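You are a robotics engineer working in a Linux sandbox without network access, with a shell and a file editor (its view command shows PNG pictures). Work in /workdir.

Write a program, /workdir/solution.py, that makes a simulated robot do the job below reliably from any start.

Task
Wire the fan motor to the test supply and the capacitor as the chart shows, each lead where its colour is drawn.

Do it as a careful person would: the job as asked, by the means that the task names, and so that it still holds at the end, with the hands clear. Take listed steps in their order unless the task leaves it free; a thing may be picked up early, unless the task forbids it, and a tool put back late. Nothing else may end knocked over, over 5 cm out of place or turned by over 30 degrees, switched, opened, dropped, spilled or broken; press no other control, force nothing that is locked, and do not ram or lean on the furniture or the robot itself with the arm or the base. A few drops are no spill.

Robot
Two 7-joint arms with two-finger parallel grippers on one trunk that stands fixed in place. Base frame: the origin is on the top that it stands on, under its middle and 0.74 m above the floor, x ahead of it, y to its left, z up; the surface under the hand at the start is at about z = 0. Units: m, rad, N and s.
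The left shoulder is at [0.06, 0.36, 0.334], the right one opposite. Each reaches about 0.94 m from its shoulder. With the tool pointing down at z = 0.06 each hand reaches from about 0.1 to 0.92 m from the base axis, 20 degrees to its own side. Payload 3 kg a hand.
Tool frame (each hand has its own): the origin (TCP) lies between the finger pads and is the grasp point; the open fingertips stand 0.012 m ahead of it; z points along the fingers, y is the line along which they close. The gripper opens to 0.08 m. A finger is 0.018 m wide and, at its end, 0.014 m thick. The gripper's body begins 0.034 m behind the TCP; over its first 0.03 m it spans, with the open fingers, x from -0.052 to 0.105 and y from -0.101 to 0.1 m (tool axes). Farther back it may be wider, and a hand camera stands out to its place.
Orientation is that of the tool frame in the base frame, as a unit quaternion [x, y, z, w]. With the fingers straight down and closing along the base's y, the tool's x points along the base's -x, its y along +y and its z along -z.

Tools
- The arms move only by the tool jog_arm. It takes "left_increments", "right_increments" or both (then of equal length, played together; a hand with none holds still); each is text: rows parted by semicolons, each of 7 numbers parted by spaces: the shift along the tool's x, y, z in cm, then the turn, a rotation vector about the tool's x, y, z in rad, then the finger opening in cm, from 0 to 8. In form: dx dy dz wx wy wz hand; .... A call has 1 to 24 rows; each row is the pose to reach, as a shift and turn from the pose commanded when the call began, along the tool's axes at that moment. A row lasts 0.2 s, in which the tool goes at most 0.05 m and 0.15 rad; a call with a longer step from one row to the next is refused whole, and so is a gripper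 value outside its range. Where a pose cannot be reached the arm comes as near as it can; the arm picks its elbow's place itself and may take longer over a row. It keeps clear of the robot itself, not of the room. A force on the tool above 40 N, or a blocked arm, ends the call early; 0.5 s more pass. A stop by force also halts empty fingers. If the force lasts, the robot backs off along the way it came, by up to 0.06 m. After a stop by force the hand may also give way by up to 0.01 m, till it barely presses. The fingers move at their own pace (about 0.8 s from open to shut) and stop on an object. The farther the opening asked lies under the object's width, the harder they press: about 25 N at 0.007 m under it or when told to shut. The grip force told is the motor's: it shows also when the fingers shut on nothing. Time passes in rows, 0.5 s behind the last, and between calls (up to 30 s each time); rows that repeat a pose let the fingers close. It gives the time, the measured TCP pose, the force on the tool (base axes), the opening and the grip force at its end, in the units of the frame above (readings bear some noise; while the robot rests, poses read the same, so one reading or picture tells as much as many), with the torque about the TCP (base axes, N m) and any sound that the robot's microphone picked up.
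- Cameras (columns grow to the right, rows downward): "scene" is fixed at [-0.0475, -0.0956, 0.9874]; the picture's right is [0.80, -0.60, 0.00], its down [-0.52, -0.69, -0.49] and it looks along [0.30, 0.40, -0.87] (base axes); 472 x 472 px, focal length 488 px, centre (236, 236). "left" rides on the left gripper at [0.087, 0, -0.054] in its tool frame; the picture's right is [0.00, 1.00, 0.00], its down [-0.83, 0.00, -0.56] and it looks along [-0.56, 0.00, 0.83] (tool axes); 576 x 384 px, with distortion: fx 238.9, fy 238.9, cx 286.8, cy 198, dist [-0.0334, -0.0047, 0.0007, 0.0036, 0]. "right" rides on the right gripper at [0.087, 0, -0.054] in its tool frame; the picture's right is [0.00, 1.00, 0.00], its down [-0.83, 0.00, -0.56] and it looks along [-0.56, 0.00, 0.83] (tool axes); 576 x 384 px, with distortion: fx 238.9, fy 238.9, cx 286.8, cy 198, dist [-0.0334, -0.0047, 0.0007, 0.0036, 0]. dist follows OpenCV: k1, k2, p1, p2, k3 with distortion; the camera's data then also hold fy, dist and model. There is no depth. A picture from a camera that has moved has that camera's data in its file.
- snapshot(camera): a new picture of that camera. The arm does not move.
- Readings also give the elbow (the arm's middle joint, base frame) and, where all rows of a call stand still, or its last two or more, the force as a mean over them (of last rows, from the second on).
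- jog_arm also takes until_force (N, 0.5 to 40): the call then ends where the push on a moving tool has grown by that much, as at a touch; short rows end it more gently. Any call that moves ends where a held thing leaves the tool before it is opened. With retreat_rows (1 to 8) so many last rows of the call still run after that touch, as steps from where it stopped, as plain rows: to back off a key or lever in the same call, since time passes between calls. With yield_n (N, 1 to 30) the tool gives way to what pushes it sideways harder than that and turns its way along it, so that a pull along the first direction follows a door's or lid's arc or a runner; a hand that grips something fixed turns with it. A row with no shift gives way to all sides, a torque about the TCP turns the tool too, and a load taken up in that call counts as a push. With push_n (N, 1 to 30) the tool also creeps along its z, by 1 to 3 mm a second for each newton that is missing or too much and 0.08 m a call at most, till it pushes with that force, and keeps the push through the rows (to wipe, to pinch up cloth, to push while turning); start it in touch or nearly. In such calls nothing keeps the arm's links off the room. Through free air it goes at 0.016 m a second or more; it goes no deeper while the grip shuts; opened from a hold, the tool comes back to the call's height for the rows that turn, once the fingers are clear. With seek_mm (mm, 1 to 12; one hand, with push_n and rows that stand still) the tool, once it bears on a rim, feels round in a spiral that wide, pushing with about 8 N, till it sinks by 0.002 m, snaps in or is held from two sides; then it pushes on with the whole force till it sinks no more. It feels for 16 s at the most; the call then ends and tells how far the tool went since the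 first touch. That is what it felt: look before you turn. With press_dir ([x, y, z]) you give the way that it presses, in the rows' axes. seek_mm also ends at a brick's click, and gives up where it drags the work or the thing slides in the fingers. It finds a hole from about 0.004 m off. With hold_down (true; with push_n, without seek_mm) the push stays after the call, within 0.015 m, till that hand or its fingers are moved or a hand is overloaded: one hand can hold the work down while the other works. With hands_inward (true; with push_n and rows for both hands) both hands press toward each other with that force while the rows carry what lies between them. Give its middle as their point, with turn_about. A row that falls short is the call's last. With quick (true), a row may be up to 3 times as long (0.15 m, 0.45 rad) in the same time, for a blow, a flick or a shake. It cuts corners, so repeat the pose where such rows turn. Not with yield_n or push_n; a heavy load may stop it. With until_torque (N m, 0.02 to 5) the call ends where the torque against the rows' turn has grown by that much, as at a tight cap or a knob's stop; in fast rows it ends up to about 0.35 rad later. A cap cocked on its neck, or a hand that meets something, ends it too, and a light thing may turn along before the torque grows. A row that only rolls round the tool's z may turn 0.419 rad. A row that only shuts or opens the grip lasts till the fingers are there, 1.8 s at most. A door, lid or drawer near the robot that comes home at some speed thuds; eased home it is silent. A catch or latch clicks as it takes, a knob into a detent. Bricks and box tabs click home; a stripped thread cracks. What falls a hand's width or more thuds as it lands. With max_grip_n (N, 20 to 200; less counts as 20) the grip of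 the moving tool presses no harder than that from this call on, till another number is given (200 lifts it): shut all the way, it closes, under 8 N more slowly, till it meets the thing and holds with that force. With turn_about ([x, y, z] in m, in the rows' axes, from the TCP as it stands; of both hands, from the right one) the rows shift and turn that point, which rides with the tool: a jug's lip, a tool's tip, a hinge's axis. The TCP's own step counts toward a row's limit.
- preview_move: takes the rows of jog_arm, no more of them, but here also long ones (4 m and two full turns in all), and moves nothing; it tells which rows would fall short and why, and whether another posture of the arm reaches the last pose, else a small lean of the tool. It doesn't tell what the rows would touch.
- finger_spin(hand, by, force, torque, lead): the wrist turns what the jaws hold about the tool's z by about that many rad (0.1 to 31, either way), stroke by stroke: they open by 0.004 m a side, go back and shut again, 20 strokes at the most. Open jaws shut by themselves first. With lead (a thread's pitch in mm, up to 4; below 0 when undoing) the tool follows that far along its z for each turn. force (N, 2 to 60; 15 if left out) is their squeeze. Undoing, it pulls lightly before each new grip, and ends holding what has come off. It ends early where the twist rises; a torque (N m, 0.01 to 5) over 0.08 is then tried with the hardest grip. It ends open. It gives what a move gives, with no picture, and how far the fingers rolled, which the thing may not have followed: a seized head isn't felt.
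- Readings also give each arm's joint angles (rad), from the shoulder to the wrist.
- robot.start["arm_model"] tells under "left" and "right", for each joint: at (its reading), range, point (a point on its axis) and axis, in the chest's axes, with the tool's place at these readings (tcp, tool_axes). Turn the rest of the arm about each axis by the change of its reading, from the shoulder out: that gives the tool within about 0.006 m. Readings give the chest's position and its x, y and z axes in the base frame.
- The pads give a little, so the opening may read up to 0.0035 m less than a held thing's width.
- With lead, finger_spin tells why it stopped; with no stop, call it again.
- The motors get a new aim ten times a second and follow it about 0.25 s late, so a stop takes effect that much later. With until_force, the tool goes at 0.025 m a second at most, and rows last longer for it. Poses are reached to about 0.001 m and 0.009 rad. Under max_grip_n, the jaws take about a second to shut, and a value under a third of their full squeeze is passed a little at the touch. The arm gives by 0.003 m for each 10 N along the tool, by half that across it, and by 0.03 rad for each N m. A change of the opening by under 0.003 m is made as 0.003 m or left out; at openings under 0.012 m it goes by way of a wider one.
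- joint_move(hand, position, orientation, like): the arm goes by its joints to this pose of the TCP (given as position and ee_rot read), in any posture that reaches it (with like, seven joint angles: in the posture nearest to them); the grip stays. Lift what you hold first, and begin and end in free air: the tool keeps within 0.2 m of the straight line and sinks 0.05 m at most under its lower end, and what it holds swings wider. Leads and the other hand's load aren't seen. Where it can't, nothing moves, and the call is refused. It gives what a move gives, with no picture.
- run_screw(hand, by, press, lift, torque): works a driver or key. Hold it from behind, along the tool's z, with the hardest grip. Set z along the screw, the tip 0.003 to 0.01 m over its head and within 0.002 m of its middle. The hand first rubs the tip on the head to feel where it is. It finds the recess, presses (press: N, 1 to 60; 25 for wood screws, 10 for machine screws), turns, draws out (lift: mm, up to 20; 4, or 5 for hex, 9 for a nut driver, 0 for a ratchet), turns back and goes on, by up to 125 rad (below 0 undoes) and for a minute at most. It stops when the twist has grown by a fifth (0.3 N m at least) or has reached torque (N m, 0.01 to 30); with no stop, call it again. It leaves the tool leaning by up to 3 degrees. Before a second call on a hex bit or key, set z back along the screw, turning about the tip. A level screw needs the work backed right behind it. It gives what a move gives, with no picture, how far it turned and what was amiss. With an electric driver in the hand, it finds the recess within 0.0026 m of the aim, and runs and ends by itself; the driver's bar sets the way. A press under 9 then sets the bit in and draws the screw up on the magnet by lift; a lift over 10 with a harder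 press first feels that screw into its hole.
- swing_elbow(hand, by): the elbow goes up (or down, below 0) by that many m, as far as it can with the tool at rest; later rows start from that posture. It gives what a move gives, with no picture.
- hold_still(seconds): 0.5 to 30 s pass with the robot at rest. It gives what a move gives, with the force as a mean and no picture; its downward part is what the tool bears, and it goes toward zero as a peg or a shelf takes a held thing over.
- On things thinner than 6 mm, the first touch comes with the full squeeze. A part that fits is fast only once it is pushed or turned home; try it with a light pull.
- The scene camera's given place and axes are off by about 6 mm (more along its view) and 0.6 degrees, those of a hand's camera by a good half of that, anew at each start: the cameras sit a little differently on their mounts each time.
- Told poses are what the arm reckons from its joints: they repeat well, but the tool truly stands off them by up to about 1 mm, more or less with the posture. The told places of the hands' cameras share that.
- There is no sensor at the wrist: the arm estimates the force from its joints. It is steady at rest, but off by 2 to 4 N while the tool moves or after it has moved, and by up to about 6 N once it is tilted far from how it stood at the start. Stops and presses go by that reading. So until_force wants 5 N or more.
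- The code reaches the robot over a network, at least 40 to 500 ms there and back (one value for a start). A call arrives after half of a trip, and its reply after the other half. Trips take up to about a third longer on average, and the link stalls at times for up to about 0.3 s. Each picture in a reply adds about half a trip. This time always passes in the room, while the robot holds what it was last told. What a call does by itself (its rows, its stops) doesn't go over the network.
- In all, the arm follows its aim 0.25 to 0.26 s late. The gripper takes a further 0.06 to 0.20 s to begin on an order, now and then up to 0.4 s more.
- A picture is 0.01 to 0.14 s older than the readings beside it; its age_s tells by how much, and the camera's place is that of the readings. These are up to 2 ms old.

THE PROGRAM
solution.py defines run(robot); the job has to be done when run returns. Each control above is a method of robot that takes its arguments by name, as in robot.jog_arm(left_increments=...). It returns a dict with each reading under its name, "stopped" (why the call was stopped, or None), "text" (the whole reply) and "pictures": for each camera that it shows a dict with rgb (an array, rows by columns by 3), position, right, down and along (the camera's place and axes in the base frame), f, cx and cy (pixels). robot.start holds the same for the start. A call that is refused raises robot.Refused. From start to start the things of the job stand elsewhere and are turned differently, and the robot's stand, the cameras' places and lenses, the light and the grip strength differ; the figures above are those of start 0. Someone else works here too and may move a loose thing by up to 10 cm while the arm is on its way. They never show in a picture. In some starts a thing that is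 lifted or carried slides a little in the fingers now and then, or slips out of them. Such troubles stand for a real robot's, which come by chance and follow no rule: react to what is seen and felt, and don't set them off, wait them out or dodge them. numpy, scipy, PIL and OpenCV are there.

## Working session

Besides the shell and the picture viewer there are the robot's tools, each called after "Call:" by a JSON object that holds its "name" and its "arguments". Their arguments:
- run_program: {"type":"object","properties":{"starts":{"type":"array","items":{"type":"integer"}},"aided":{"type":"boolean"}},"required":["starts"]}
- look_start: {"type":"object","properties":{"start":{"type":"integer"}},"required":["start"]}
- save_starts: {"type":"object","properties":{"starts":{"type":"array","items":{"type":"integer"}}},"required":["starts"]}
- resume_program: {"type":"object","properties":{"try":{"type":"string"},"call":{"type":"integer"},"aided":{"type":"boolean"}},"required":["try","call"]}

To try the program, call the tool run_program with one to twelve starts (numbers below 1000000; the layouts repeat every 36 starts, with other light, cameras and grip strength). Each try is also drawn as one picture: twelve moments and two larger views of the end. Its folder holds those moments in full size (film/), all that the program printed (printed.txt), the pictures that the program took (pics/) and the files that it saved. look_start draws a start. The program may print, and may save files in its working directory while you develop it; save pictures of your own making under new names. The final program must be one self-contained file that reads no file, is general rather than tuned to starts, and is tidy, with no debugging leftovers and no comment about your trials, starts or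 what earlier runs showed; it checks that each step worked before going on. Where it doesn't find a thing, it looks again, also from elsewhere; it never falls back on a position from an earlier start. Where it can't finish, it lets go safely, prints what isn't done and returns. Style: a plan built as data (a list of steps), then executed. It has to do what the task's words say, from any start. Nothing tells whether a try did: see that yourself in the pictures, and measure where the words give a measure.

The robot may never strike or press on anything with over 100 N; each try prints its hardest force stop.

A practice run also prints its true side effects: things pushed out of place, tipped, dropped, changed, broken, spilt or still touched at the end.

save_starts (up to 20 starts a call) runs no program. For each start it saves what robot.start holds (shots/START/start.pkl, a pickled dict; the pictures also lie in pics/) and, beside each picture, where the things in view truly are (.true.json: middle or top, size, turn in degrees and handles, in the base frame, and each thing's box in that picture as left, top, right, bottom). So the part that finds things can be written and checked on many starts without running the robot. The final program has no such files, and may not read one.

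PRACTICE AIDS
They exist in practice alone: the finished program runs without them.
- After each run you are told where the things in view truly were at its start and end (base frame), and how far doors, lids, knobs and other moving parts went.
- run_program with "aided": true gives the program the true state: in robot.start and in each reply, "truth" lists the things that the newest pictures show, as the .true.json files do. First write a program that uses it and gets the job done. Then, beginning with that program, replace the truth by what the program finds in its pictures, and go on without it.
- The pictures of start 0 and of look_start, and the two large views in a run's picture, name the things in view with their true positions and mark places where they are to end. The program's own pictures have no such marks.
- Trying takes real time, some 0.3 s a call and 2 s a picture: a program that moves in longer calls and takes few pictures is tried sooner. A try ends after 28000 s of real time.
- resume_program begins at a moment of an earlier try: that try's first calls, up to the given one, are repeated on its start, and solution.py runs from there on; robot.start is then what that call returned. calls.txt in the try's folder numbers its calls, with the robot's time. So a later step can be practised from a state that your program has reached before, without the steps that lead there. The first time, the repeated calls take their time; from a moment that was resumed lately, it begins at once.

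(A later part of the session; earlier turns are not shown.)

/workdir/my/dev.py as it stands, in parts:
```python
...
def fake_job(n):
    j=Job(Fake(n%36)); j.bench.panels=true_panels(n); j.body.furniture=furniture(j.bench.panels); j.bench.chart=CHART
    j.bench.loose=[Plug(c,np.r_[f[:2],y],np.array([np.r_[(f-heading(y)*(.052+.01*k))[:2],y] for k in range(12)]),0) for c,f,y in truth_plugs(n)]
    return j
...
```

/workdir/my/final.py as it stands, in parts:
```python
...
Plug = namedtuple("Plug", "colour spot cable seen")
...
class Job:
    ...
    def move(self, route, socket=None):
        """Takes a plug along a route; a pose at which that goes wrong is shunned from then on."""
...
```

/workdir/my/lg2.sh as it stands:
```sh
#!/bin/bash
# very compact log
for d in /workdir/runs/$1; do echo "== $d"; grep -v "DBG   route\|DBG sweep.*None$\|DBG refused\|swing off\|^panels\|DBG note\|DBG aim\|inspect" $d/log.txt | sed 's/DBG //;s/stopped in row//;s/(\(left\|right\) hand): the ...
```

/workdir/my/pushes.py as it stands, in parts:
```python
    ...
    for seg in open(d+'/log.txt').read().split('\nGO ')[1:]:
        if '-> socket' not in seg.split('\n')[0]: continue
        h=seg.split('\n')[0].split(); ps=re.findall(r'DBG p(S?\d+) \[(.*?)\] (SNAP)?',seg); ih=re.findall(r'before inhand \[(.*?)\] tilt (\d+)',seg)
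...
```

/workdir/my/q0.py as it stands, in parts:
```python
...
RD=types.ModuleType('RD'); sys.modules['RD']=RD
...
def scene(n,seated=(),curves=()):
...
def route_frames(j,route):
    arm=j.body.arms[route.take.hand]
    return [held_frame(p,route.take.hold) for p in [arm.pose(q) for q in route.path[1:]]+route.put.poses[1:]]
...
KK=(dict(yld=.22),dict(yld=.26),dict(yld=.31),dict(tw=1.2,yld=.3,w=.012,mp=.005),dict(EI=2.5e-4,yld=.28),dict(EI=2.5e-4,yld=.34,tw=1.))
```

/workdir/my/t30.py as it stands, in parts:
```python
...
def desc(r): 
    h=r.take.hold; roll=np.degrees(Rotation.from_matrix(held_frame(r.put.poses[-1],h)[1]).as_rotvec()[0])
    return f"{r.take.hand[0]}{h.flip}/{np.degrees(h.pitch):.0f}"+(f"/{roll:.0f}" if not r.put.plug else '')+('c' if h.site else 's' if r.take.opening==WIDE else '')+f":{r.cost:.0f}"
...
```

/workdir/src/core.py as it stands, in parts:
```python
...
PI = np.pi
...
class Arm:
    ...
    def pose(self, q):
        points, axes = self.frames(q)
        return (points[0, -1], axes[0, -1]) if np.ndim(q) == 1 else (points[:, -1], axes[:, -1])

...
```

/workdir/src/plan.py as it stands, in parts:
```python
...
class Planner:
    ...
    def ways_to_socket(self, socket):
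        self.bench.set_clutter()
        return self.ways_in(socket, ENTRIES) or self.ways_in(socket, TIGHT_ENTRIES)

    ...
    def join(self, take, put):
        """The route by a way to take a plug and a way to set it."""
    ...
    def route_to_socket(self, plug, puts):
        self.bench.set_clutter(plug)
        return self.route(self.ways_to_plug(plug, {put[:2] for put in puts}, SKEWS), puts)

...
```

```bash
cd /workdir; cat my/a.txt; grep -h "noway\|KNOCK\|did not keep\|found no way" runs/061_*/log.txt | cut -c1-200; my/lg2.sh "060_start10" 90; my/lg2.sh "060_start65" 90
```

```text
  LINK l1/20/-15:8 stride 0.27  17,22/283,-180 16,22/272,-90 15,21/271,0 14,20/267,-0 14,21/257,0 13,21/264,-0
  START l1/4/-12:10 stride 0.29  16,18/270,-0 18,19/275,-180 16,17/276,0 15,18/264,0 16,17/257,55 13,19/257,-0
1,-52,43,90 1,-45,33,90 1,-42,17,70
  LINK l1/20/-15:8 stride 0.27  16,22/275,-90 17,23/273,-180 18,24/275,-180 20,20/277,90 21,19/266,180 14,21/265,-0
  START l1/4/-12:10 stride 0.29  17,17/278,0 18,19/276,-180 17,19/269,-180 15,18/259,0 12,20/247,-0 13,19/258,-0
5,-52,43,90 4,-45,33,90 2,-42,17,70
  LINK l1/20/-15:8 stride 0.27  19,19/299,90 15,20/251,90 15,20/273,0 20,20/276,90 14,21/253,0 14,21/265,-0
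  START l1/4/-12:10 stride 0.29  17,18/280,-3 18,18/291,-90 18,18/271,180 14,18/263,0 13,17/258,0 13,19/259,-0
3,-52,43,90 3,-45,33,90 4,-42,17,70 6,-44,3,30 5,-40,3,15,10 3,-33,10,0,20
  LINK l1/20/-15:8 stride 0.27  13,20/236,0 15,22/263,-90 16,22/270,-90 21,19/266,180 14,21/259,0 14,21/265,-0
  START l1/8/-12:10 stride 0.30  16,17/271,-0 17,18/271,-180 15,17/272,0 19,17/278,90 16,16/263,90 15,18/266,0
0,-58,43,90 0,-50,33,90 0,-44,17,70
  LINK l1/20/-15:9 stride 0.28  18,23/278,-180 18,24/274,-180 17,25/274,-180 15,20/270,0 17,27/267,-180 14,21/266,-0
  START l1/4/-12:11 stride 0.33  18,19/298,-90 16,18/278,-90 17,19/268,-180 15,18/267,0 12,20/245,-0 14,18/260,0
3,-60,43,90 3,-53,33,90 2,-46,17,70
  LINK l1/20/-15:9 stride 0.28  17,22/281,-180 16,23/266,-180 17,24/273,-180 15,20/269,0 17,27/267,-180 14,21/266,-0
  START l1/4/-12:10 stride 0.32  16,18/295,-90 18,19/279,-180 17,19/270,-180 16,17/264,-0 15,20/263,-167 14,18/260,0
8,-52,43,90 6,-46,33,90 3,-43,17,70
  LINK l1/20/-15s:10 stride 0.27  17,21/290,-90 18,24/275,-180 18,25/278,-180 19,20/274,90 21,19/266,180 14,21/265,-0
  START l1/4/-12:10 stride 0.28  17,17/276,-83 17,18/288,-90 17,19/269,-180 14,18/263,-0 13,17/258,0 13,19/259,-0
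8,-58,43,90 6,-52,33,90 3,-46,17,70
  LINK l1/20/-15:8 stride 0.27  17,22/294,-90 17,24/270,-180 18,25/277,-180 21,20/278,90 18,20/272,90 14,21/265,-0
  START l1/6/-12:11 stride 0.33  18,17/281,-82 18,18/281,-76 16,19/275,-90 15,18/267,-0 14,18/261,0 13,19/258,-0
DBG refused left [-0.8, -1.43, 0.33, 2.99, 0.91, 1.25, -0.65] [-0.06, -0.86, -0.58, 2.3, 0.46, 1.47, -0.33] [0.028, 0.148] it found no way there; nothing moved
DBG refused left [-0.8, -1.43, 0.33, 2.99, 0.91, 1.25, -0.65] [-0.62, -1.38, 0.22, 3.01, 0.77, 1.12, -0.55] [0.028, 0.148] it found no way there; nothing moved
DBG refused left [1.96, -0.18, -0.79, 2.79, 2.76, -0.53, -0.92] [1.52, -0.24, -0.84, 2.33, 1.86, 0.34, -0.61] [0.007, 0.087] it found no way there; nothing moved
DBG refused left [1.96, -0.18, -0.79, 2.79, 2.76, -0.53, -0.92] [1.59, -0.29, -0.88, 2.38, 1.77, 0.28, -0.65] [0.007, 0.087] it found no way there; nothing moved
DBG refused left [1.95, -0.18, -0.78, 2.79, 2.76, -0.53, -0.92] [1.55, -0.28, -0.91, 2.23, 1.54, 0.41, -0.52] [0.007, 0.087] it found no way there; nothing moved
DBG refused left [0.08, -0.15, -2.02, 2.91, -2.34, -0.5, -0.12] [-0.18, -0.12, -1.75, 2.77, -1.9, -0.25, -0.52] [0.0, 0.033] it found no way there; nothing moved
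DBG refused left [2.39, -1.1, -1.1, 2.94, -1.0, 1.81, -3.6] [2.14, -1.0, -0.93, 2.9, -0.7, 1.62, -3.17] [0.008, 0.047] it found no way there; nothing moved
DBG refused left [-0.41, -0.34, 0.65, 1.92, -1.37, 0.58, -0.94] [0.11, -0.32, -0.4, 1.76, -0.68, 1.13, -0.48] [0.125, 0.03] it found no way there; nothing moved
DBG KNOCK stopped in row 5 (left hand): the force on the tool passed its limit at 40 N (the readings [0.2329, 0.6664, 0.0543] [0.4939, -0.3605, 0.5965]
DBG refused left [1.96, -0.18, -0.79, 2.79, 2.76, -0.53, -0.92] [1.51, -0.24, -0.8, 2.34, 1.83, 0.2, -0.58] [0.008, 0.087] it found no way there; nothing moved
DBG refused left [1.96, -0.18, -0.79, 2.79, 2.76, -0.53, -0.92] [1.37, -0.21, -0.76, 2.24, 1.64, 0.43, -0.44] [0.007, 0.087] it found no way there; nothing moved
== /workdir/runs/060_start10

GO yellow(0.153,0.225,74) r0/20 -> (0.320,0.135,90) cost 4.9 t 110 snap 8 | grip [ 1.3 -0.6 0. ]
GO yellow(0.334,0.140,56) l1/20/-15/16 skew S cost 8.8 t 214 snap 11 | grip [-0.4 0.3 0.8] | before [-0.5 -0.2 0.5] F [ 0 -2 3] |p12 [-4.4 0.5 0.5] [-3 -3 2] sunk7.5  |p28 [-1.5 0.6 0.7] [-22 -4 1]  |p28 [0.6 0.4 0.6] SNAP[-26 -5 1]  |p15 [0.6 0.4 0.6] SNAP[-14 -4 1]  |pE [0.6 0.4 0.5] SNAP[-8 -3 2] 
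GO yellow(0.062,0.205,-111) r1/-15 skew -> (0.145,0.173,-105) cost 9.1 t 399 snap 13
the right arm did not keep to its way
GO yellow(0.062,0.205,-111) r0/-40 skew -> (0.145,0.173,-105) cost 10.5 t 442 snap 13 | grip [-8.9 0.1 0.6]
GO yellow(0.150,0.186,-78) r1/-15 -> (0.122,0.175,-105) cost 4.2 t 501 snap 15 | grip [-0.2 -0.2 0.2] tilt 89
GO yellow(0.129,0.187,-76) r1/6/48/11 skew S cost 23.6 t 532 snap 17 | grip [-3.7 -0.2 -0.1] tilt 89 | before [-4. -0.3 -0.3] F [-2 0 0] |p12 [ 7.5 -0.6 0.5] [-2 -3 0] sunk11.7  |pR [-3. -0.8 0.4] [-1 0 -1]  |p28 [-2.2 -1.2 0.5] [-28 -1 0]  |p28 [-2.2 -1.2 0.5] [-28 -1 0]  |pS8 [-1. -0.9 0.3] [2 0 0] |pR [-7.9 -1.1 0. ] [ 0 -1 1]  |p30 [-1.1 -0.6 0.2] SNAP[-30 3 0]  |p15 [-1.2 -0.4 0. ] SNAP[-15 2 1]  |pE [-1.2 -0.3 -0.1] SNAP[-11 2 1] 
GO blue(0.250,0.141,93) l1/4/-12/11 skew S cost 14.2 t 628 snap 19 | grip [-2.1 0.3 0.3] | before [-2. -1. -0.1] F [-1 0 2] |KNOCK 3 passed its limit at 61 N (the readings [0.1952, 0.482, 0.0511] [0.4939, -0.36, 0.5 |p12 [ 6.4 -0.2 0.7] [-3 0 4] sunk6.3 |pR [-3.1 -0.1 -0. ] [ 1 -1 1]  |p28 [ 2.4 -0.1 -0.2] SNAP[-29 3 2]  |p15 [ 2.4 -0.1 -0.3] SNAP[-19 0 2]  |pE [ 2.4 -0.1 -0.3] SNAP[-6 -1 1] 
GO blue(0.098,0.174,-110) r1/0/40/24 S cost 9.0 t 827 snap 21 | grip [1.6 0.3 2.5] w 0.0167 | before [ 1.5 -0.4 2.4] tilt 89 w 0.0167 F [-2 -2 1] |p12 [-7.4 -0.1 -0.9] [-3 -1 -1] sunk5.8  |p28 [ 1.9 -0. -0.7] SNAP[-28 -2 0]  |p15 [ 1.8 0.2 -0.9] SNAP[-16 1 -1]  |pE [ 1.8 0.3 -1.1] SNAP[-11 1 0] 
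GO black(0.138,0.759,-89) l1/11/-15/16 S cost 3.5 t 893 snap 23 | grip [ 0.6 -0. 0.2] | before [-0.1 0.1 -0.5] F [0 1 2] |p12 [-4.4 0.1 0.2] [-1 -2 1] sunk6.8  |p28 [ 0.2 -0.5 0.6] SNAP[-29 0 -2]  |p15 [ 0.2 -0.5 0.5] SNAP[-13 0 -1]  |pE [ 0.1 -0.5 0.4] SNAP[-9 -1 0] 
GO black(0.116,0.864,69) l1/35/-10/16 S cost 1.8 t 991 snap 25 | grip [-0.6 -0.2 0.4] | before [ 0.4 -0.4 0.2] F [ 1 -2 2] |p12 [-5.7 -0.5 0. ] [-1 -1 2] sunk8.0  |p28 [-0.3 -0.4 0.6] SNAP[-28 -4 -1]  |p15 [-0.3 -0.4 0.5] SNAP[-14 -3 0]  |pE [-0.3 -0.4 0.4] SNAP[-9 -2 1] 
GO red(0.350,0.754,-80) l1/35/-10/16 S cost 4.2 t 1053 snap 27 | grip [-0.4 0.4 0.1] | before [-0.6 -0.2 -0.6] F [ 1 -2 1] |p12 [-4.6 -0.1 0.7] [ 0 -1 1] sunk11.2  |p28 [ 0.8 -0.1 0.9] SNAP[-27 -2 0]  |p15 [ 0.7 -0.2 0.8] SNAP[-13 -1 1]  |pE [ 0.7 -0.2 0.8] SNAP[-9 -1 1] 
GO red(0.120,0.817,67) l1/35/-10/16 S cost 1.8 t 1158 snap 29 | grip [-2. 0.6 0.3] | before [-1.3 -0.3 -0.2] F [0 0 2] |p12 [ 0.3 -0.2 0.6] SNAP[-1 -2 2] sunk5.9  |p15 [ 0.4 -0.2 0.7] SNAP[-16 -3 2]  |pE [ 0.4 -0.2 0.7] SNAP[-8 -2 2] 
end 1249.2 ['COMMON', 'FEED', 'LINK', 'LIVE', 'MAIN', 'NEUTRAL', 'OUT', 'START'] |All four leads are plugged in as the chart shows.
== /workdir/runs/060_start65

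GO yellow(0.046,0.244,83) r0/20 skew -> (0.345,0.135,90) cost 10.7 t 103 snap 8 | grip [4.5 0.6 0.4]
GO yellow(0.358,0.143,67) l1/20/-15/16 S cost 7.1 t 208 snap 11 | grip [-1.6 0.1 0.8] | before [-0.8 -0.3 1.2] w 0.0118 F [ 1 -2 0] |p12 [ 0.6 -0.7 -0. ] SNAP[-1 -1 1] sunk6.2  |p15 [ 0.6 -0.6 -0. ] SNAP[-15 -2 0]  |pE [ 0.6 -0.6 -0. ] SNAP[-9 -1 0] 
there is no way to take the yellow lead to FEED
there is no way to take the yellow lead to FEED
there is no way to take the yellow lead to FEED
GO blue(0.259,0.181,93) l1/8/-8/5 skew S cost 24.6 t 388 snap 16 | grip [-3.5 0.3 0.5] | before [-4.4 -0.9 0.5] w 0.0118 F [3 0 1] |p12 [ 4.2 -0.7 -0.6] [ 1 -1 2] sunk2.4  |pR [-5.4 -0.4 -0.6] [2 0 0]  |p28 [ 4. -0.4 -0.1] SNAP[-27 1 0]  |p15 [ 4. -0.4 -0.2] SNAP[-15 0 0]  |pE [ 4. -0.4 -0.2] SNAP[-5 -1 0] 
GO blue(0.083,0.187,-105) r1/-15 skew -> (0.123,0.134,-105) cost 9.4 t 557 snap 18 | grip [3.6 0.4 0.1]
GO blue(0.128,0.148,-97) r1/6/40/20 S cost 7.1 t 596 snap 20 | grip [-0.2 0.3 -0. ] w 0.0118 | before [-0.3 0. -0.4] w 0.0118 F [-2 0 1] |p12 [-4.2 0.3 0.3] [-4 0 1] sunk6.1  |p28 [-0.4 -0.1 0.2] SNAP[-26 0 -1]  |p15 [-0.3 0. 0.1] SNAP[-17 0 0]  |pE [-0.3 0. 0.1] SNAP[-12 1 0] 
GO black(0.065,0.747,-82) l1/11/-15/16 S cost 3.5 t 652 snap 23 | grip [-0.4 0.1 0.7] | before [-0.8 0.5 0.4] w 0.0118 F [1 0 0] |p12 [-4.4 0.2 0.2] [ 1 -1 1] sunk7.7  |p28 [1. 0.1 0.3] SNAP[-28 2 -2]  |p15 [1. 0.2 0.2] SNAP[-15 -1 0]  |pE [0.9 0.2 0.1] SNAP[-8 1 0] 
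GO black(0.120,0.864,68) l1/35/-10/16 S cost 1.8 t 744 snap 25 | grip [-0.4 -0.2 0.5] | before [-0.2 0.3 -0. ] F [ 2 -1 0] |p12 [-3.4 -0.5 1.3] [ 0 -2 0] sunk12.4  |p28 [ 0.7 -0.6 1.3] SNAP[-28 -8 -2]  |p15 [ 0.7 -0.6 1.3] SNAP[-16 -3 -1]  |pE [ 0.7 -0.6 1.2] SNAP[-9 -3 -1] 
GO red(0.192,0.804,-84) l1/35/-10/16 S cost 4.0 t 802 snap 27 | grip [-0.9 0.2 0.8] | before [-0.2 -0.4 0.6] F [3 0 0] |p12 [-0. 0.2 0.1] SNAP[2 0 0] sunk5.5  |p15 [-0. 0.3 0.3] SNAP[-13 -2 -1]  |pE [-0. 0.3 0.3] SNAP[-8 -1 -1] 
GO red(0.104,0.811,73) l1/35/-10/16 S cost 1.6 t 907 snap 29 | grip [-0.6 -0.3 0.3] | before [0.5 0.8 0.1] F [ 2 -2 -1] |p12 [-4.5 -0.6 0.8] [ 1 -3 -1] sunk12.6  |p28 [-0.2 -0.8 1. ] SNAP[-29 -8 1]  |p15 [-0.2 -0.8 0.9] SNAP[-14 -6 1]  |pE [-0.2 -0.8 0.8] SNAP[-11 -4 0]  |no hand can get at FEED
end 1056.1 ['COMMON', 'LINK', 'LIVE', 'MAIN', 'NEUTRAL', 'OUT', 'START'] |Not wired: FEED
```

```bash
cd /workdir && for d in runs/061_* runs/060_*; do echo -n "$(basename $d) "; grep "GO yellow\|GO blue" $d/log.txt | sed 's/DBG //;s/GO //;s/ cost.*//;s/ skew//;s/-> socket/S/' | tr '\n' ' ' | cut -c1-330; echo; done; cat my/debug.py; cat my/sn.py; cat my/ends.py; ls runs/060_start10 runs/060_start10/film
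```

```text
061_start218 blue(0.245,0.093,81) l1/20  -> (0.480,0.064,60) yellow(0.147,0.065,86) r1/0/30/22 S yellow(0.125,0.111,-94) r1/6/-15/20  S blue(0.475,0.069,83) r1/0/20/22  S blue(0.123,0.050,-92) r1/11/20/22  S 

061_start220 
061_start227 yellow(0.098,0.145,107) r1/0/30/22  S yellow(0.125,0.114,-97) r1/6/-15/20  S blue(0.346,0.048,78) r1/0/20/22  S blue(0.117,0.050,-95) r1/20/20/20  S 

061_start229 yellow(0.166,0.252,124) l1/15 cable14 -> (0.195,0.185,90) yellow(0.201,0.190,87) l1/35/-30/12  S yellow(0.136,0.147,-102) r1/20/40/16  S blue(0.349,0.097,97) l1/0/-10/24  S blue(0.155,0.092,-90) r1/11/25/22  S 

061_start232 blue(0.200,0.172,118) l1/40 -> (0.480,0.115,60) yellow(0.106,0.226,118) r1/40  -> (0.170,0.110,120) yellow(0.198,0.135,66) l1/20/-20/22  S yellow(0.133,0.138,-106) r1/20/40/16  S blue(0.474,0.122,88) l1/0/-10/24  S blue(0.161,0.091,-90) r1/11/25/22  S 

061_start233 yellow(0.099,0.215,124) l1/20/-20/22 S yellow(0.140,0.135,-95) r1/20/40/16 S blue(0.433,0.167,120) l1/0/-10/24 S blue(0.147,0.093,-92) r1/11/25/22  S 

061_start235 yellow(0.208,0.235,56) r0/0 cable6 -> (0.195,0.110,60) yellow(0.221,0.088,19) l1/20/-20/22  S yellow(0.125,0.137,-99) r1/20/40/16 S blue(0.418,0.111,85) l1/0/-15/24  S blue(0.147,0.093,-92) r1/11/25/22  S 

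061_start237 yellow(0.120,0.205,120) l1/40  -> (0.170,0.185,90) yellow(0.169,0.186,94) l1/35/-30/12  S yellow(0.143,0.142,-97) r1/20/40/16  S blue(0.421,0.104,86) l1/0/-15/24  S blue(0.142,0.094,-93) r1/11/25/22  S 

061_start241 yellow(0.215,0.081,116) l1/20/-30/22  S yellow(0.132,0.118,-97) r1/6/-15/20  S blue(0.391,0.047,74) r1/0/20/22  S blue(0.134,0.049,-93) r1/11/20/22  S 

061_start248 blue(0.278,0.083,49) l1/20  -> (0.430,0.115,60) 

061_start250 yellow(0.196,0.082,57) l1/20/-20/22  S yellow(0.135,0.134,-96) r1/20/40/16 S blue(0.381,0.140,96) r1/0/30/24  S blue(0.136,0.120,-93) r1/6/25/24  S 

061_start251 yellow(0.233,0.211,90) l1/0 cable8 -> (0.220,0.135,90) yellow(0.239,0.150,74) l1/35/-30/12  S yellow(0.142,0.146,-96) r1/20/40/16 S blue(0.326,0.096,95) r1/0/30/22  S blue(0.134,0.120,-93) r1/6/25/24  S 

060_start10 yellow(0.153,0.225,74) r0/20  -> (0.320,0.135,90) yellow(0.334,0.140,56) l1/20/-15/16 S yellow(0.062,0.205,-111) r1/-15 -> (0.145,0.173,-105) yellow(0.062,0.205,-111) r0/-40 -> (0.145,0.173,-105) yellow(0.150,0.186,-78) r1/-15  -> (0.122,0.175,-105) yellow(0.129,0.187,-76) r1/6/48/11 S blue(0.250,0.141,93) l1/4/-12/11 S blue(0.0

060_start27 yellow(0.106,0.212,55) r0/0 -> (0.170,0.135,60) yellow(0.189,0.143,42) l1/20/-15/16  S yellow(0.078,0.199,-102) r1/-15  -> (0.145,0.173,-105) yellow(0.150,0.178,-91) r1/10/44/2  S yellow(0.150,0.178,-91) r1/10/44/2 S yellow(0.150,0.178,-91) r1/10/44/2  S yellow(0.150,0.178,-91) r1/10/44/2 S blue(0.355,0.173,80) l1/8/-12/5  S blu

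060_start29 yellow(0.043,0.244,85) r0/20 -> (0.345,0.135,90) yellow(0.351,0.140,69) l1/20/-15/16  S yellow(0.082,0.201,-102) r1/-15 -> (0.145,0.173,-105) yellow(0.150,0.184,-92) r1/10/44/2 S blue(0.257,0.180,93) l0/20  -> (0.295,0.135,90) blue(0.297,0.138,84) l1/4/-12/11  S blue(0.106,0.169,-104) r1/0/40/24  S 

060_start46 yellow(0.152,0.225,75) r0/20  -> (0.320,0.135,90) yellow(0.333,0.135,56) l1/20/-15/16 S yellow(0.076,0.203,-103) r1/-15  -> (0.145,0.172,-105) yellow(0.076,0.203,-103) r1/-15 -> (0.145,0.172,-105) yellow(0.151,0.183,-84) r1/10/44/2 S blue(0.249,0.142,95) l1/6/-12/8 S blue(0.086,0.188,-106) r1/0  -> (0.123,0.134,-105) blue(0.126,

060_start63 yellow(0.106,0.210,54) r0/0 -> (0.170,0.110,60) yellow(0.200,0.128,38) l1/20/-15/16 S yellow(0.077,0.197,-101) r1/-15  -> (0.145,0.173,-105) yellow(0.150,0.179,-92) r1/10/44/2  S yellow(0.150,0.179,-92) r1/10/44/2 S yellow(0.150,0.179,-92) r1/10/44/2  S yellow(0.150,0.179,-92) r1/10/44/2 S yellow(0.150,0.179,-92) r1/10/44/2  S y

060_start65 yellow(0.046,0.244,83) r0/20 -> (0.345,0.135,90) yellow(0.358,0.143,67) l1/20/-15/16  S blue(0.259,0.181,93) l1/8/-8/5 S blue(0.083,0.187,-105) r1/-15 -> (0.123,0.134,-105) blue(0.128,0.148,-97) r1/6/40/20  S 

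import json,builtins
_log=open('log.txt','w')
def LOG(*a): builtins.print(*a,file=_log,flush=True)
def print(*a,**k):
    LOG(*a)
    if not str(a[0]).startswith('DBG'): builtins.print(*a,**k)
def DEBUG(job,tag):
    b=job.body; be=job.bench
    if isinstance(tag,tuple): job.home=tag; return
    if tag.startswith('press'):
        h=job.held.take.hand; s=b.state
        LOG('DBG p'+tag[5:],((b.pose(h)[0]-job.home[0])*1000).round(1),'SNAP'*b.snapped+str(np.round(s[h+'_ft_force']).astype(int)),*(['sunk%.1f'%(1000*s.get(f'the {h} tool went since the first touch',[0])[0]),'MISS' if not s['stopped'] else '' if 'sank' in s['stopped'] or b.snapped else s['stopped'][28:110]] if tag=='press12' else [(s['stopped'] or '')[28:60]]))
    if tag=='survey':
        LOG('panels',be.panels.round(4).tolist(),'mounts',{h:(m*1000).round(1).tolist() for h,m in be.mounts.items()},'t',b.state['time_s'],''.join(c[0] for c in be.chart.values()))
        json.dump({'panels':be.panels.tolist(),'mounts':{h:m.tolist() for h,m in be.mounts.items()}},open('cal.json','w'))
    if tag in('grip','before') and 'truth' in b.robot.start:
        hand,colour,hold=job.held.take.hand,job.held.take.plug.colour,job.held.take.hold
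        r=b.robot.snapshot(camera=hand); p,a=b.pose(hand); p0,a0=grasp((np.zeros(3),np.eye(3)),hold); F=a@a0.T; o=p-F@p0
        T=[t for t in r['truth'] if t['name']==colour+' plug']
        if T:
            t=min(T,key=lambda t:norm(np.array(t['centre'])-p))
            LOG('  ',tag,'inhand',((np.array(t['centre'])-o)@F*1000+[12,0,0]).round(1),'tilt',t.get('tilt'),'w',b.width(hand),*(['F',np.round(b.state[hand+'_ft_force']).astype(int)] if tag=='before' else []),'t',b.state['time_s'])
        else: LOG('  ',tag,'no truth')
    if tag=='end': LOG('end',b.state['time_s'],sorted(be.seated))
import pickle
_pic=Bench.picture; _count=[0]
def _picture(self,hand):
    r=self.body.robot.snapshot(camera=hand); _count[0]+=1
    if self.panels is not None:
        pickle.dump(dict(hand=hand,pic=r['pictures'][hand],truth=r.get('truth'),state={k:v for k,v in self.body.state.items() if k not in('pictures','truth')},seated=set(self.seated),loose=[tuple(p) for p in self.loose],taken=self.taken,mounts=self.mounts,panels=self.panels,resting=self.body.resting),open(f'snap{_count[0]:02d}.pkl','wb'))
    return View(r['pictures'][hand],self.mounts[hand])
Bench.picture=_picture
_note=Bench.note
def _n(self,hand,view,least=0.65):
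    o=_note(self,hand,view,least); LOG('DBG note',_count[0],' '.join(f'{p.colour[:3]}({p.spot[0]:.3f},{p.spot[1]:.3f},{np.degrees(wrap(p.spot[2])):.0f}){len(p.cable)}' for p in self.loose if p.seen==self.taken)); return o
Bench.note=_n
_take=Job.take
def _t(self,route):
    w=route.take; h=w.hold; p=route.put.plug; f=lambda s:f'({s[0]:.3f},{s[1]:.3f},{np.degrees(wrap(s[2])):.0f})'
    LOG(f"GO {w.plug.colour}{f(w.plug.spot)} {w.hand[0]}{h.flip}/{np.degrees(h.pitch):.0f}"+('' if p else f"/{np.degrees(Rotation.from_matrix(held_frame(route.put.poses[-1],h)[1]).as_rotvec()[0]):.0f}/{h.back*1000:.0f}"),'cable%.0f'%(100*np.hypot(*h.site[:2])) if h.site else 'skew' if w.opening==WIDE else '','->',f(p.spot) if p else 'socket',f"cost {route.cost:.1f} t {self.body.state['time_s']:.0f} snap {_count[0]}")
    return _take(self,route)
Job.take=_t
PATIENCE=3000
import sys,pickle,numpy as np,cv2,glob
# usage: sn.py run cols scale gamma n n n  -> my/z.png from snapNN.pkl
r=glob.glob('/workdir/runs/'+sys.argv[1]+'*')[0]; cols=int(sys.argv[2]); sc=float(sys.argv[3]); g=float(sys.argv[4])
ims=[]
for n in sys.argv[5:]:
    s=pickle.load(open(f'{r}/snap{int(n):02d}.pkl','rb'))
    im=(255*(np.asarray(s['pic']['rgb'])/255.)**g).astype(np.uint8)[...,::-1]
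    im=cv2.resize(im,None,fx=sc,fy=sc,interpolation=cv2.INTER_CUBIC).copy()
    cv2.putText(im,f"{n} t{s['state']['time_s']:.0f}",(5,18),0,.6,(0,255,255),2); ims.append(im)
while len(ims)%cols: ims.append(0*ims[0])
cv2.imwrite('/workdir/my/z.png',np.vstack([np.hstack(ims[i:i+cols]) for i in range(0,len(ims),cols)]))
import cv2,glob,sys,numpy as np
ims=[]
for d in sum((sorted(glob.glob('/workdir/runs/'+a)) for a in sys.argv[1:]),[]):
    im=cv2.imread(d+'/film.png')[760:940,190:400]; im=cv2.resize(im,None,fx=1.9,fy=1.9,interpolation=cv2.INTER_CUBIC); cv2.putText(im,d.split('/')[-1],(4,330),0,.6,(0,255,0),2); ims.append(im)
while len(ims)%4: ims.append(0*ims[0])
cv2.imwrite('/workdir/my/z.png',np.vstack([np.hstack(ims[i:i+4]) for i in range(0,len(ims),4)]))
runs/060_start10:
cal.json
calls.txt
film
film.png
log.txt
pics
printed.txt
snap06.pkl
snap07.pkl
snap08.pkl
snap09.pkl
snap10.pkl
snap11.pkl
snap12.pkl
snap13.pkl
snap14.pkl
snap15.pkl
snap16.pkl
snap17.pkl
snap18.pkl
snap19.pkl
snap20.pkl
snap21.pkl
snap22.pkl
snap23.pkl
snap24.pkl
snap25.pkl
snap26.pkl
snap27.pkl
snap28.pkl
snap29.pkl
snap30.pkl
snap31.pkl
snap32.pkl
solution.py

runs/060_start10/film:
00_0s.png
01_41s.png
02_67s.png
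03_144s.png
04_203s.png
05_310s.png
06_388s.png
07_555s.png
08_774s.png
09_1009s.png
10_1119s.png
11_1249s.png
```

```bash
cd /workdir && python my/ends.py "060_*" && grep "GO blue\|before\|grip in" runs/060_start{29,27,46,63}/log.txt | grep -A2 "GO blue" | cut -c1-150 | sed 's/runs.060_//;s/.log.txt//' | grep -v "^--"
```

```text
start29:GO blue(0.257,0.180,93) l0/20  -> (0.295,0.135,90) cost 2.2 t 497 snap 17
start29:   grip inhand [2.4 0.8 0.2] tilt 90 w 0.0122 t 540.5
start29:GO blue(0.297,0.138,84) l1/4/-12/11  -> socket cost 10.1 t 564 snap 20
start29:   grip inhand [-0.8  0.5  1. ] tilt 90 w 0.0122 t 584.8
start29:   before inhand [-1.4  0.   0.8] tilt 90 w 0.0122 F [0 0 3] t 685.0
start29:GO blue(0.106,0.169,-104) r1/0/40/24  -> socket cost 8.3 t 714 snap 22
start29:   grip inhand [-0.  -0.4  1. ] tilt 90 w 0.0122 t 736.1
start29:   before inhand [0.4 0.5 0.8] tilt 90 w 0.0122 F [ 2 -1  1] t 747.4
start27:GO blue(0.355,0.173,80) l1/8/-12/5  -> socket cost 11.0 t 564 snap 16
start27:   grip inhand [-1.7 -0.1  0.3] tilt 90 w 0.0122 t 610.5
start27:   before inhand [-1.2 -0.8  0.3] tilt 90 w 0.0122 F [-1 -2  1] t 718.4
start27:GO blue(0.074,0.184,-108) r1/-15 skew -> (0.123,0.134,-105) cost 9.8 t 769 snap 18
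start27:   grip inhand [1.9 0.6 0.3] tilt 90 w 0.0122 t 799.2
start27:GO blue(0.126,0.137,-95) r1/6/40/20  -> socket cost 7.4 t 813 snap 20
start27:   grip inhand [0.1 0.2 0.2] tilt 90 w 0.0122 t 828.4
start27:   before inhand [-0.2 -0.1 -0.7] tilt 89 w 0.0122 F [2 2 2] t 840.3
start46:GO blue(0.249,0.142,95) l1/6/-12/8 skew -> socket cost 14.2 t 491 snap 17
start46:   grip inhand [-4.6 -0.6  0.4] tilt 90 w 0.0122 t 528.2
start46:   before inhand [-2.7  0.8  0. ] tilt 90 w 0.0122 F [ 0  2 -1] t 628.0
start46:GO blue(0.086,0.188,-106) r1/0  -> (0.123,0.134,-105) cost 9.8 t 690 snap 19
start46:   grip inhand [-0.8  0.5  0.7] tilt 90 w 0.0122 t 716.8
start46:GO blue(0.126,0.137,-98) r1/6/40/20  -> socket cost 7.4 t 728 snap 21
start46:   grip inhand [0.3 0.4 0.8] tilt 90 w 0.0122 t 741.3
start46:   before inhand [-0.   0.1  0.3] tilt 90 w 0.0122 F [-2  0 -1] t 752.0
start63:GO blue(0.354,0.174,79) l1/8/-12/5  -> socket cost 10.8 t 540 snap 16
start63:   grip inhand [-0.3 -0.2  0.6] tilt 90 w 0.0122 t 576.6
start63:   before inhand [-1.3  0.7  0.1] tilt 90 w 0.0122 F [0 0 2] t 662.1
start63:GO blue(0.087,0.177,-103) r1/0/40/24  -> socket cost 11.3 t 816 snap 18
start63:   grip inhand [1.3 0.4 0.6] tilt 90 w 0.0122 t 845.5
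start63:   before inhand [ 1.6 -0.6  0.2] tilt 88 w 0.0122 F [-1 -1  2] t 859.3
```

View /workdir/my/z.png

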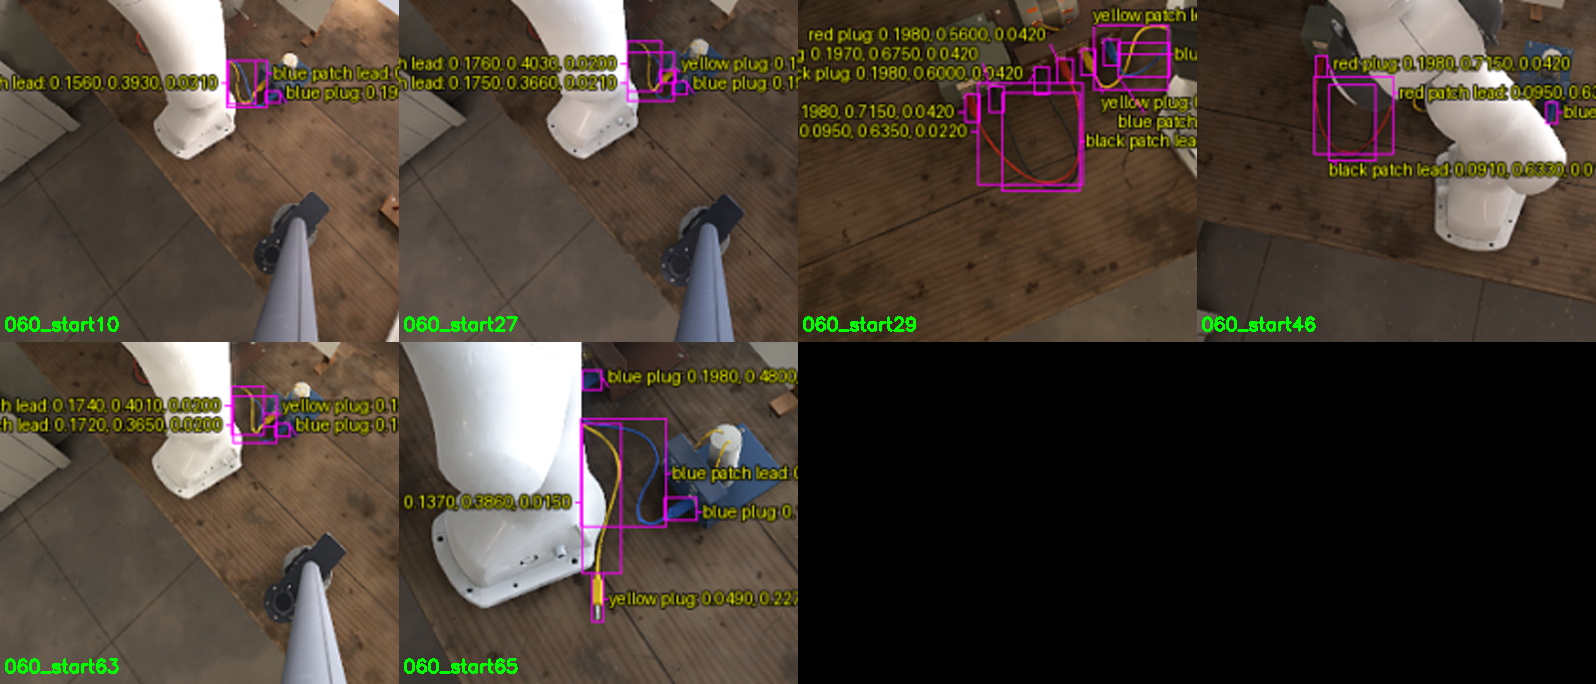

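```bash
cd /workdir && grep -n "def furniture" -A24 src/panels.py && cat > my/q7.py <<'EOF'
# trace of the mate along a planner route
exec(open('/workdir/my/q6.py').read().split("def one(v)")[0])
def one(a):
    n,s,seated,spot,kk=a
    j=fake_job(n); b=j.bench; pl=j.planner; b.seated=set(seated); H=Plug(CHART[s],np.array(spot)*[1,1,PI/180],np.zeros((0,3)),0); b.loose=[H]
    route=pl.route_to_socket(H,pl.ways_to_socket(s)); fr=route_frames(j,route); o=[f'{n} {s} {desc(route)}']
    r=RD.Rod(H.spot,1,extra=scene(n),**dict(K,**kk))
    for i in range(0,len(fr),3):
        r.move(0,*fr[i:i+3],v=.03); p,A=r.pose(1); q,B=r.pose(0)
        o.append('  %.0f,%.0f,%.0f/%.0f,%.0f,%.0f'%(*q*100,*Rotation.from_matrix(B).as_euler('ZYX',degrees=True))+'   %.0f,%.0f,%.0f/%.0f,%.0f,%.0f'%(*p*100,*Rotation.from_matrix(A).as_euler('ZYX',degrees=True)))
    return '\n'.join(o)
if __name__=='__main__':
    with Pool(2) as p:
        for o in p.imap(one,[(0,'LINK',[],(.2,.19,87),KK[3]),(27,'LINK',[],(.35,.14,67),KK[3])]): P(o,flush=True)
EOF
OMP_NUM_THREADS=1 timeout 550 python my/q7.py
```

```text
84:def furniture(panels):
85-    """The panels and the fixed things round them, out to the room's walls, as obstacles."""
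86-    supply, motor, capacitor = np.c_[panels, np.zeros(3)]
87-    return [Box((0, -0.055, 0), (0.078, 0.055, 0.126), supply), Box((0, -0.055, 0), (0.14, 0.055, 0.004), supply),
88-            Box((0, -0.085, 0), (0.028, 0.085, 0.086), motor), Box((0, -0.085, 0), (0.14, 0.085, 0.004), motor),
89-            Box((0.04, -0.025, 0.04), (0.13, 0.064, 0.13), motor, round_about=1),
90-            Box((0.05, -0.025, 0), (0.12, 0.064, 0.06), motor), Box((0.08, -0.08, 0.08), (0.09, 0, 0.09), motor),
91-            Box((0, -0.049, 0), (0.028, 0.049, 0.086), capacitor), Box((0, -0.049, 0), (0.14, 0.049, 0.004), capacitor),
92-            Box((0.029, -0.024, 0), (0.077, 0.024, 0.135), capacitor, round_about=2),
93-            Box((0, -0.22, -0.02), (0.3, 0.22, 0), *easel_frame(panels)),
94-            Box((0.18, -0.225, 0), (0.33, -0.195, 0.15), motor), Box((0.18, 0.115, 0), (0.33, 0.145, 0.15), motor),
95-            Box((-2, 0.53, 0), (2, 1, 2), motor), Box((-0.09, -1.3, 0), (0.6, -0.62, 0.15), motor),
96-            Box((0.14, -1.3, 0), (0.6, -0.59, 0.27), motor), Box((0.43, -2, -1), (2, 2, 2), motor),
97-            Box((-2, 0.41, -1), (-0.49, 2, 2), motor)]
98-
99-
100-def read_chart(view, panels):
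101-    """The colour that the chart draws at each socket, or None if its row of dots is not all seen."""
102-    origin, axes = easel_frame(panels)
103-    up, left = np.meshgrid(np.arange(0.01, 0.28, 0.001), np.arange(0.21, -0.21, -0.001), indexing="ij")
104-    tint = view.sample(tints(view), origin + np.stack([up, left, 0 * up], -1) @ axes.T)
105-    light, red, blue = np.moveaxis(np.nan_to_num(tint - np.nanmedian(tint, (0, 1))), -1, 0)
106-    inks = {"red": red > 0.55, "yellow": (blue < -0.55) & (red < 0.45), "blue": blue - red > 0.6,
107-            "black": (light < -0.65) & (np.abs(red) < 0.25) & (np.abs(blue) < 0.25)}
108-    dots = []
0 LINK l1/35/-30:14
  20,16,8/87,-3,-0   15,19,1/88,0,-0
  20,12,16/87,-4,-0   13,19,1/100,0,-90
  21,8,23/87,-4,-0   13,19,1/104,16,-92
  22,4,30/88,-3,-1   12,7,1/126,44,-96
  22,-0,38/90,1,-1   23,-9,3/-20,87,82
  21,-1,40/90,4,-2   22,-10,5/-12,88,91
  22,4,34/89,-0,-1   19,-6,2/138,75,-94
  22,8,28/85,-2,-2   20,-5,1/-166,38,-73
  22,12,22/79,-4,-2   19,-4,1/-97,6,-90
  22,15,17/68,-5,-4   19,-4,1/-93,-0,-90
  25,15,11/53,-6,-12   21,-4,1/-90,0,-180
  27,13,4/16,12,-7   20,-4,1/-92,-0,-180
  23,22,7/13,23,8   16,2,1/-79,0,180
  22,23,9/-5,35,5   16,3,1/-76,-0,-154
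  26,35,9/-5,32,-21   15,8,1/-95,1,-90
  22,43,7/-3,21,-28   13,13,1/-97,-0,-43
  23,47,7/2,-1,-31   12,16,1/-105,-0,-0
  26,47,4/1,-0,-31   12,16,1/-106,-0,0
27 LINK l1/20/-15:7
  33,12,8/70,-3,0   30,16,1/67,0,-0
  30,10,14/74,-4,-0   29,16,1/73,0,-90
  27,8,21/77,-4,-0   29,16,1/71,15,-90
  24,6,28/81,-4,-1   26,14,1/75,32,-110
  21,4,35/85,-2,-1   18,5,2/95,64,-131
  17,3,41/88,2,-0   17,-7,6/-71,87,30
  17,6,37/89,-2,1   16,-4,2/-89,86,9
  17,9,31/87,-3,0   17,-5,2/151,73,-76
  17,10,24/80,-5,0   17,-3,1/-81,15,-90
  18,12,18/72,-6,-0   16,-3,1/-84,-0,-90
  19,11,12/60,-6,-4   18,-3,1/-75,0,-171
  22,9,7/45,-3,-9   18,-3,1/-76,-0,-180
  22,9,3/26,4,-9   17,-3,1/-81,-0,-180
  21,13,4/12,8,-1   17,-3,1/-92,-0,180
  22,18,8/5,14,-0   17,-2,1/-91,-0,-180
  25,21,11/-5,17,-6   16,-1,1/-91,0,-130
  23,33,10/1,23,-10   12,7,1/-97,2,-90
  27,39,10/-2,15,-8   12,11,1/-97,1,-90
  26,43,10/-0,14,-9   14,16,1/-96,2,-90
  18,47,9/14,14,-20   13,17,1/-95,0,-34
  18,52,7/1,-1,-16   14,22,1/-97,-0,-0
  21,52,4/0,-0,-17   14,22,1/-97,-0,-0
```

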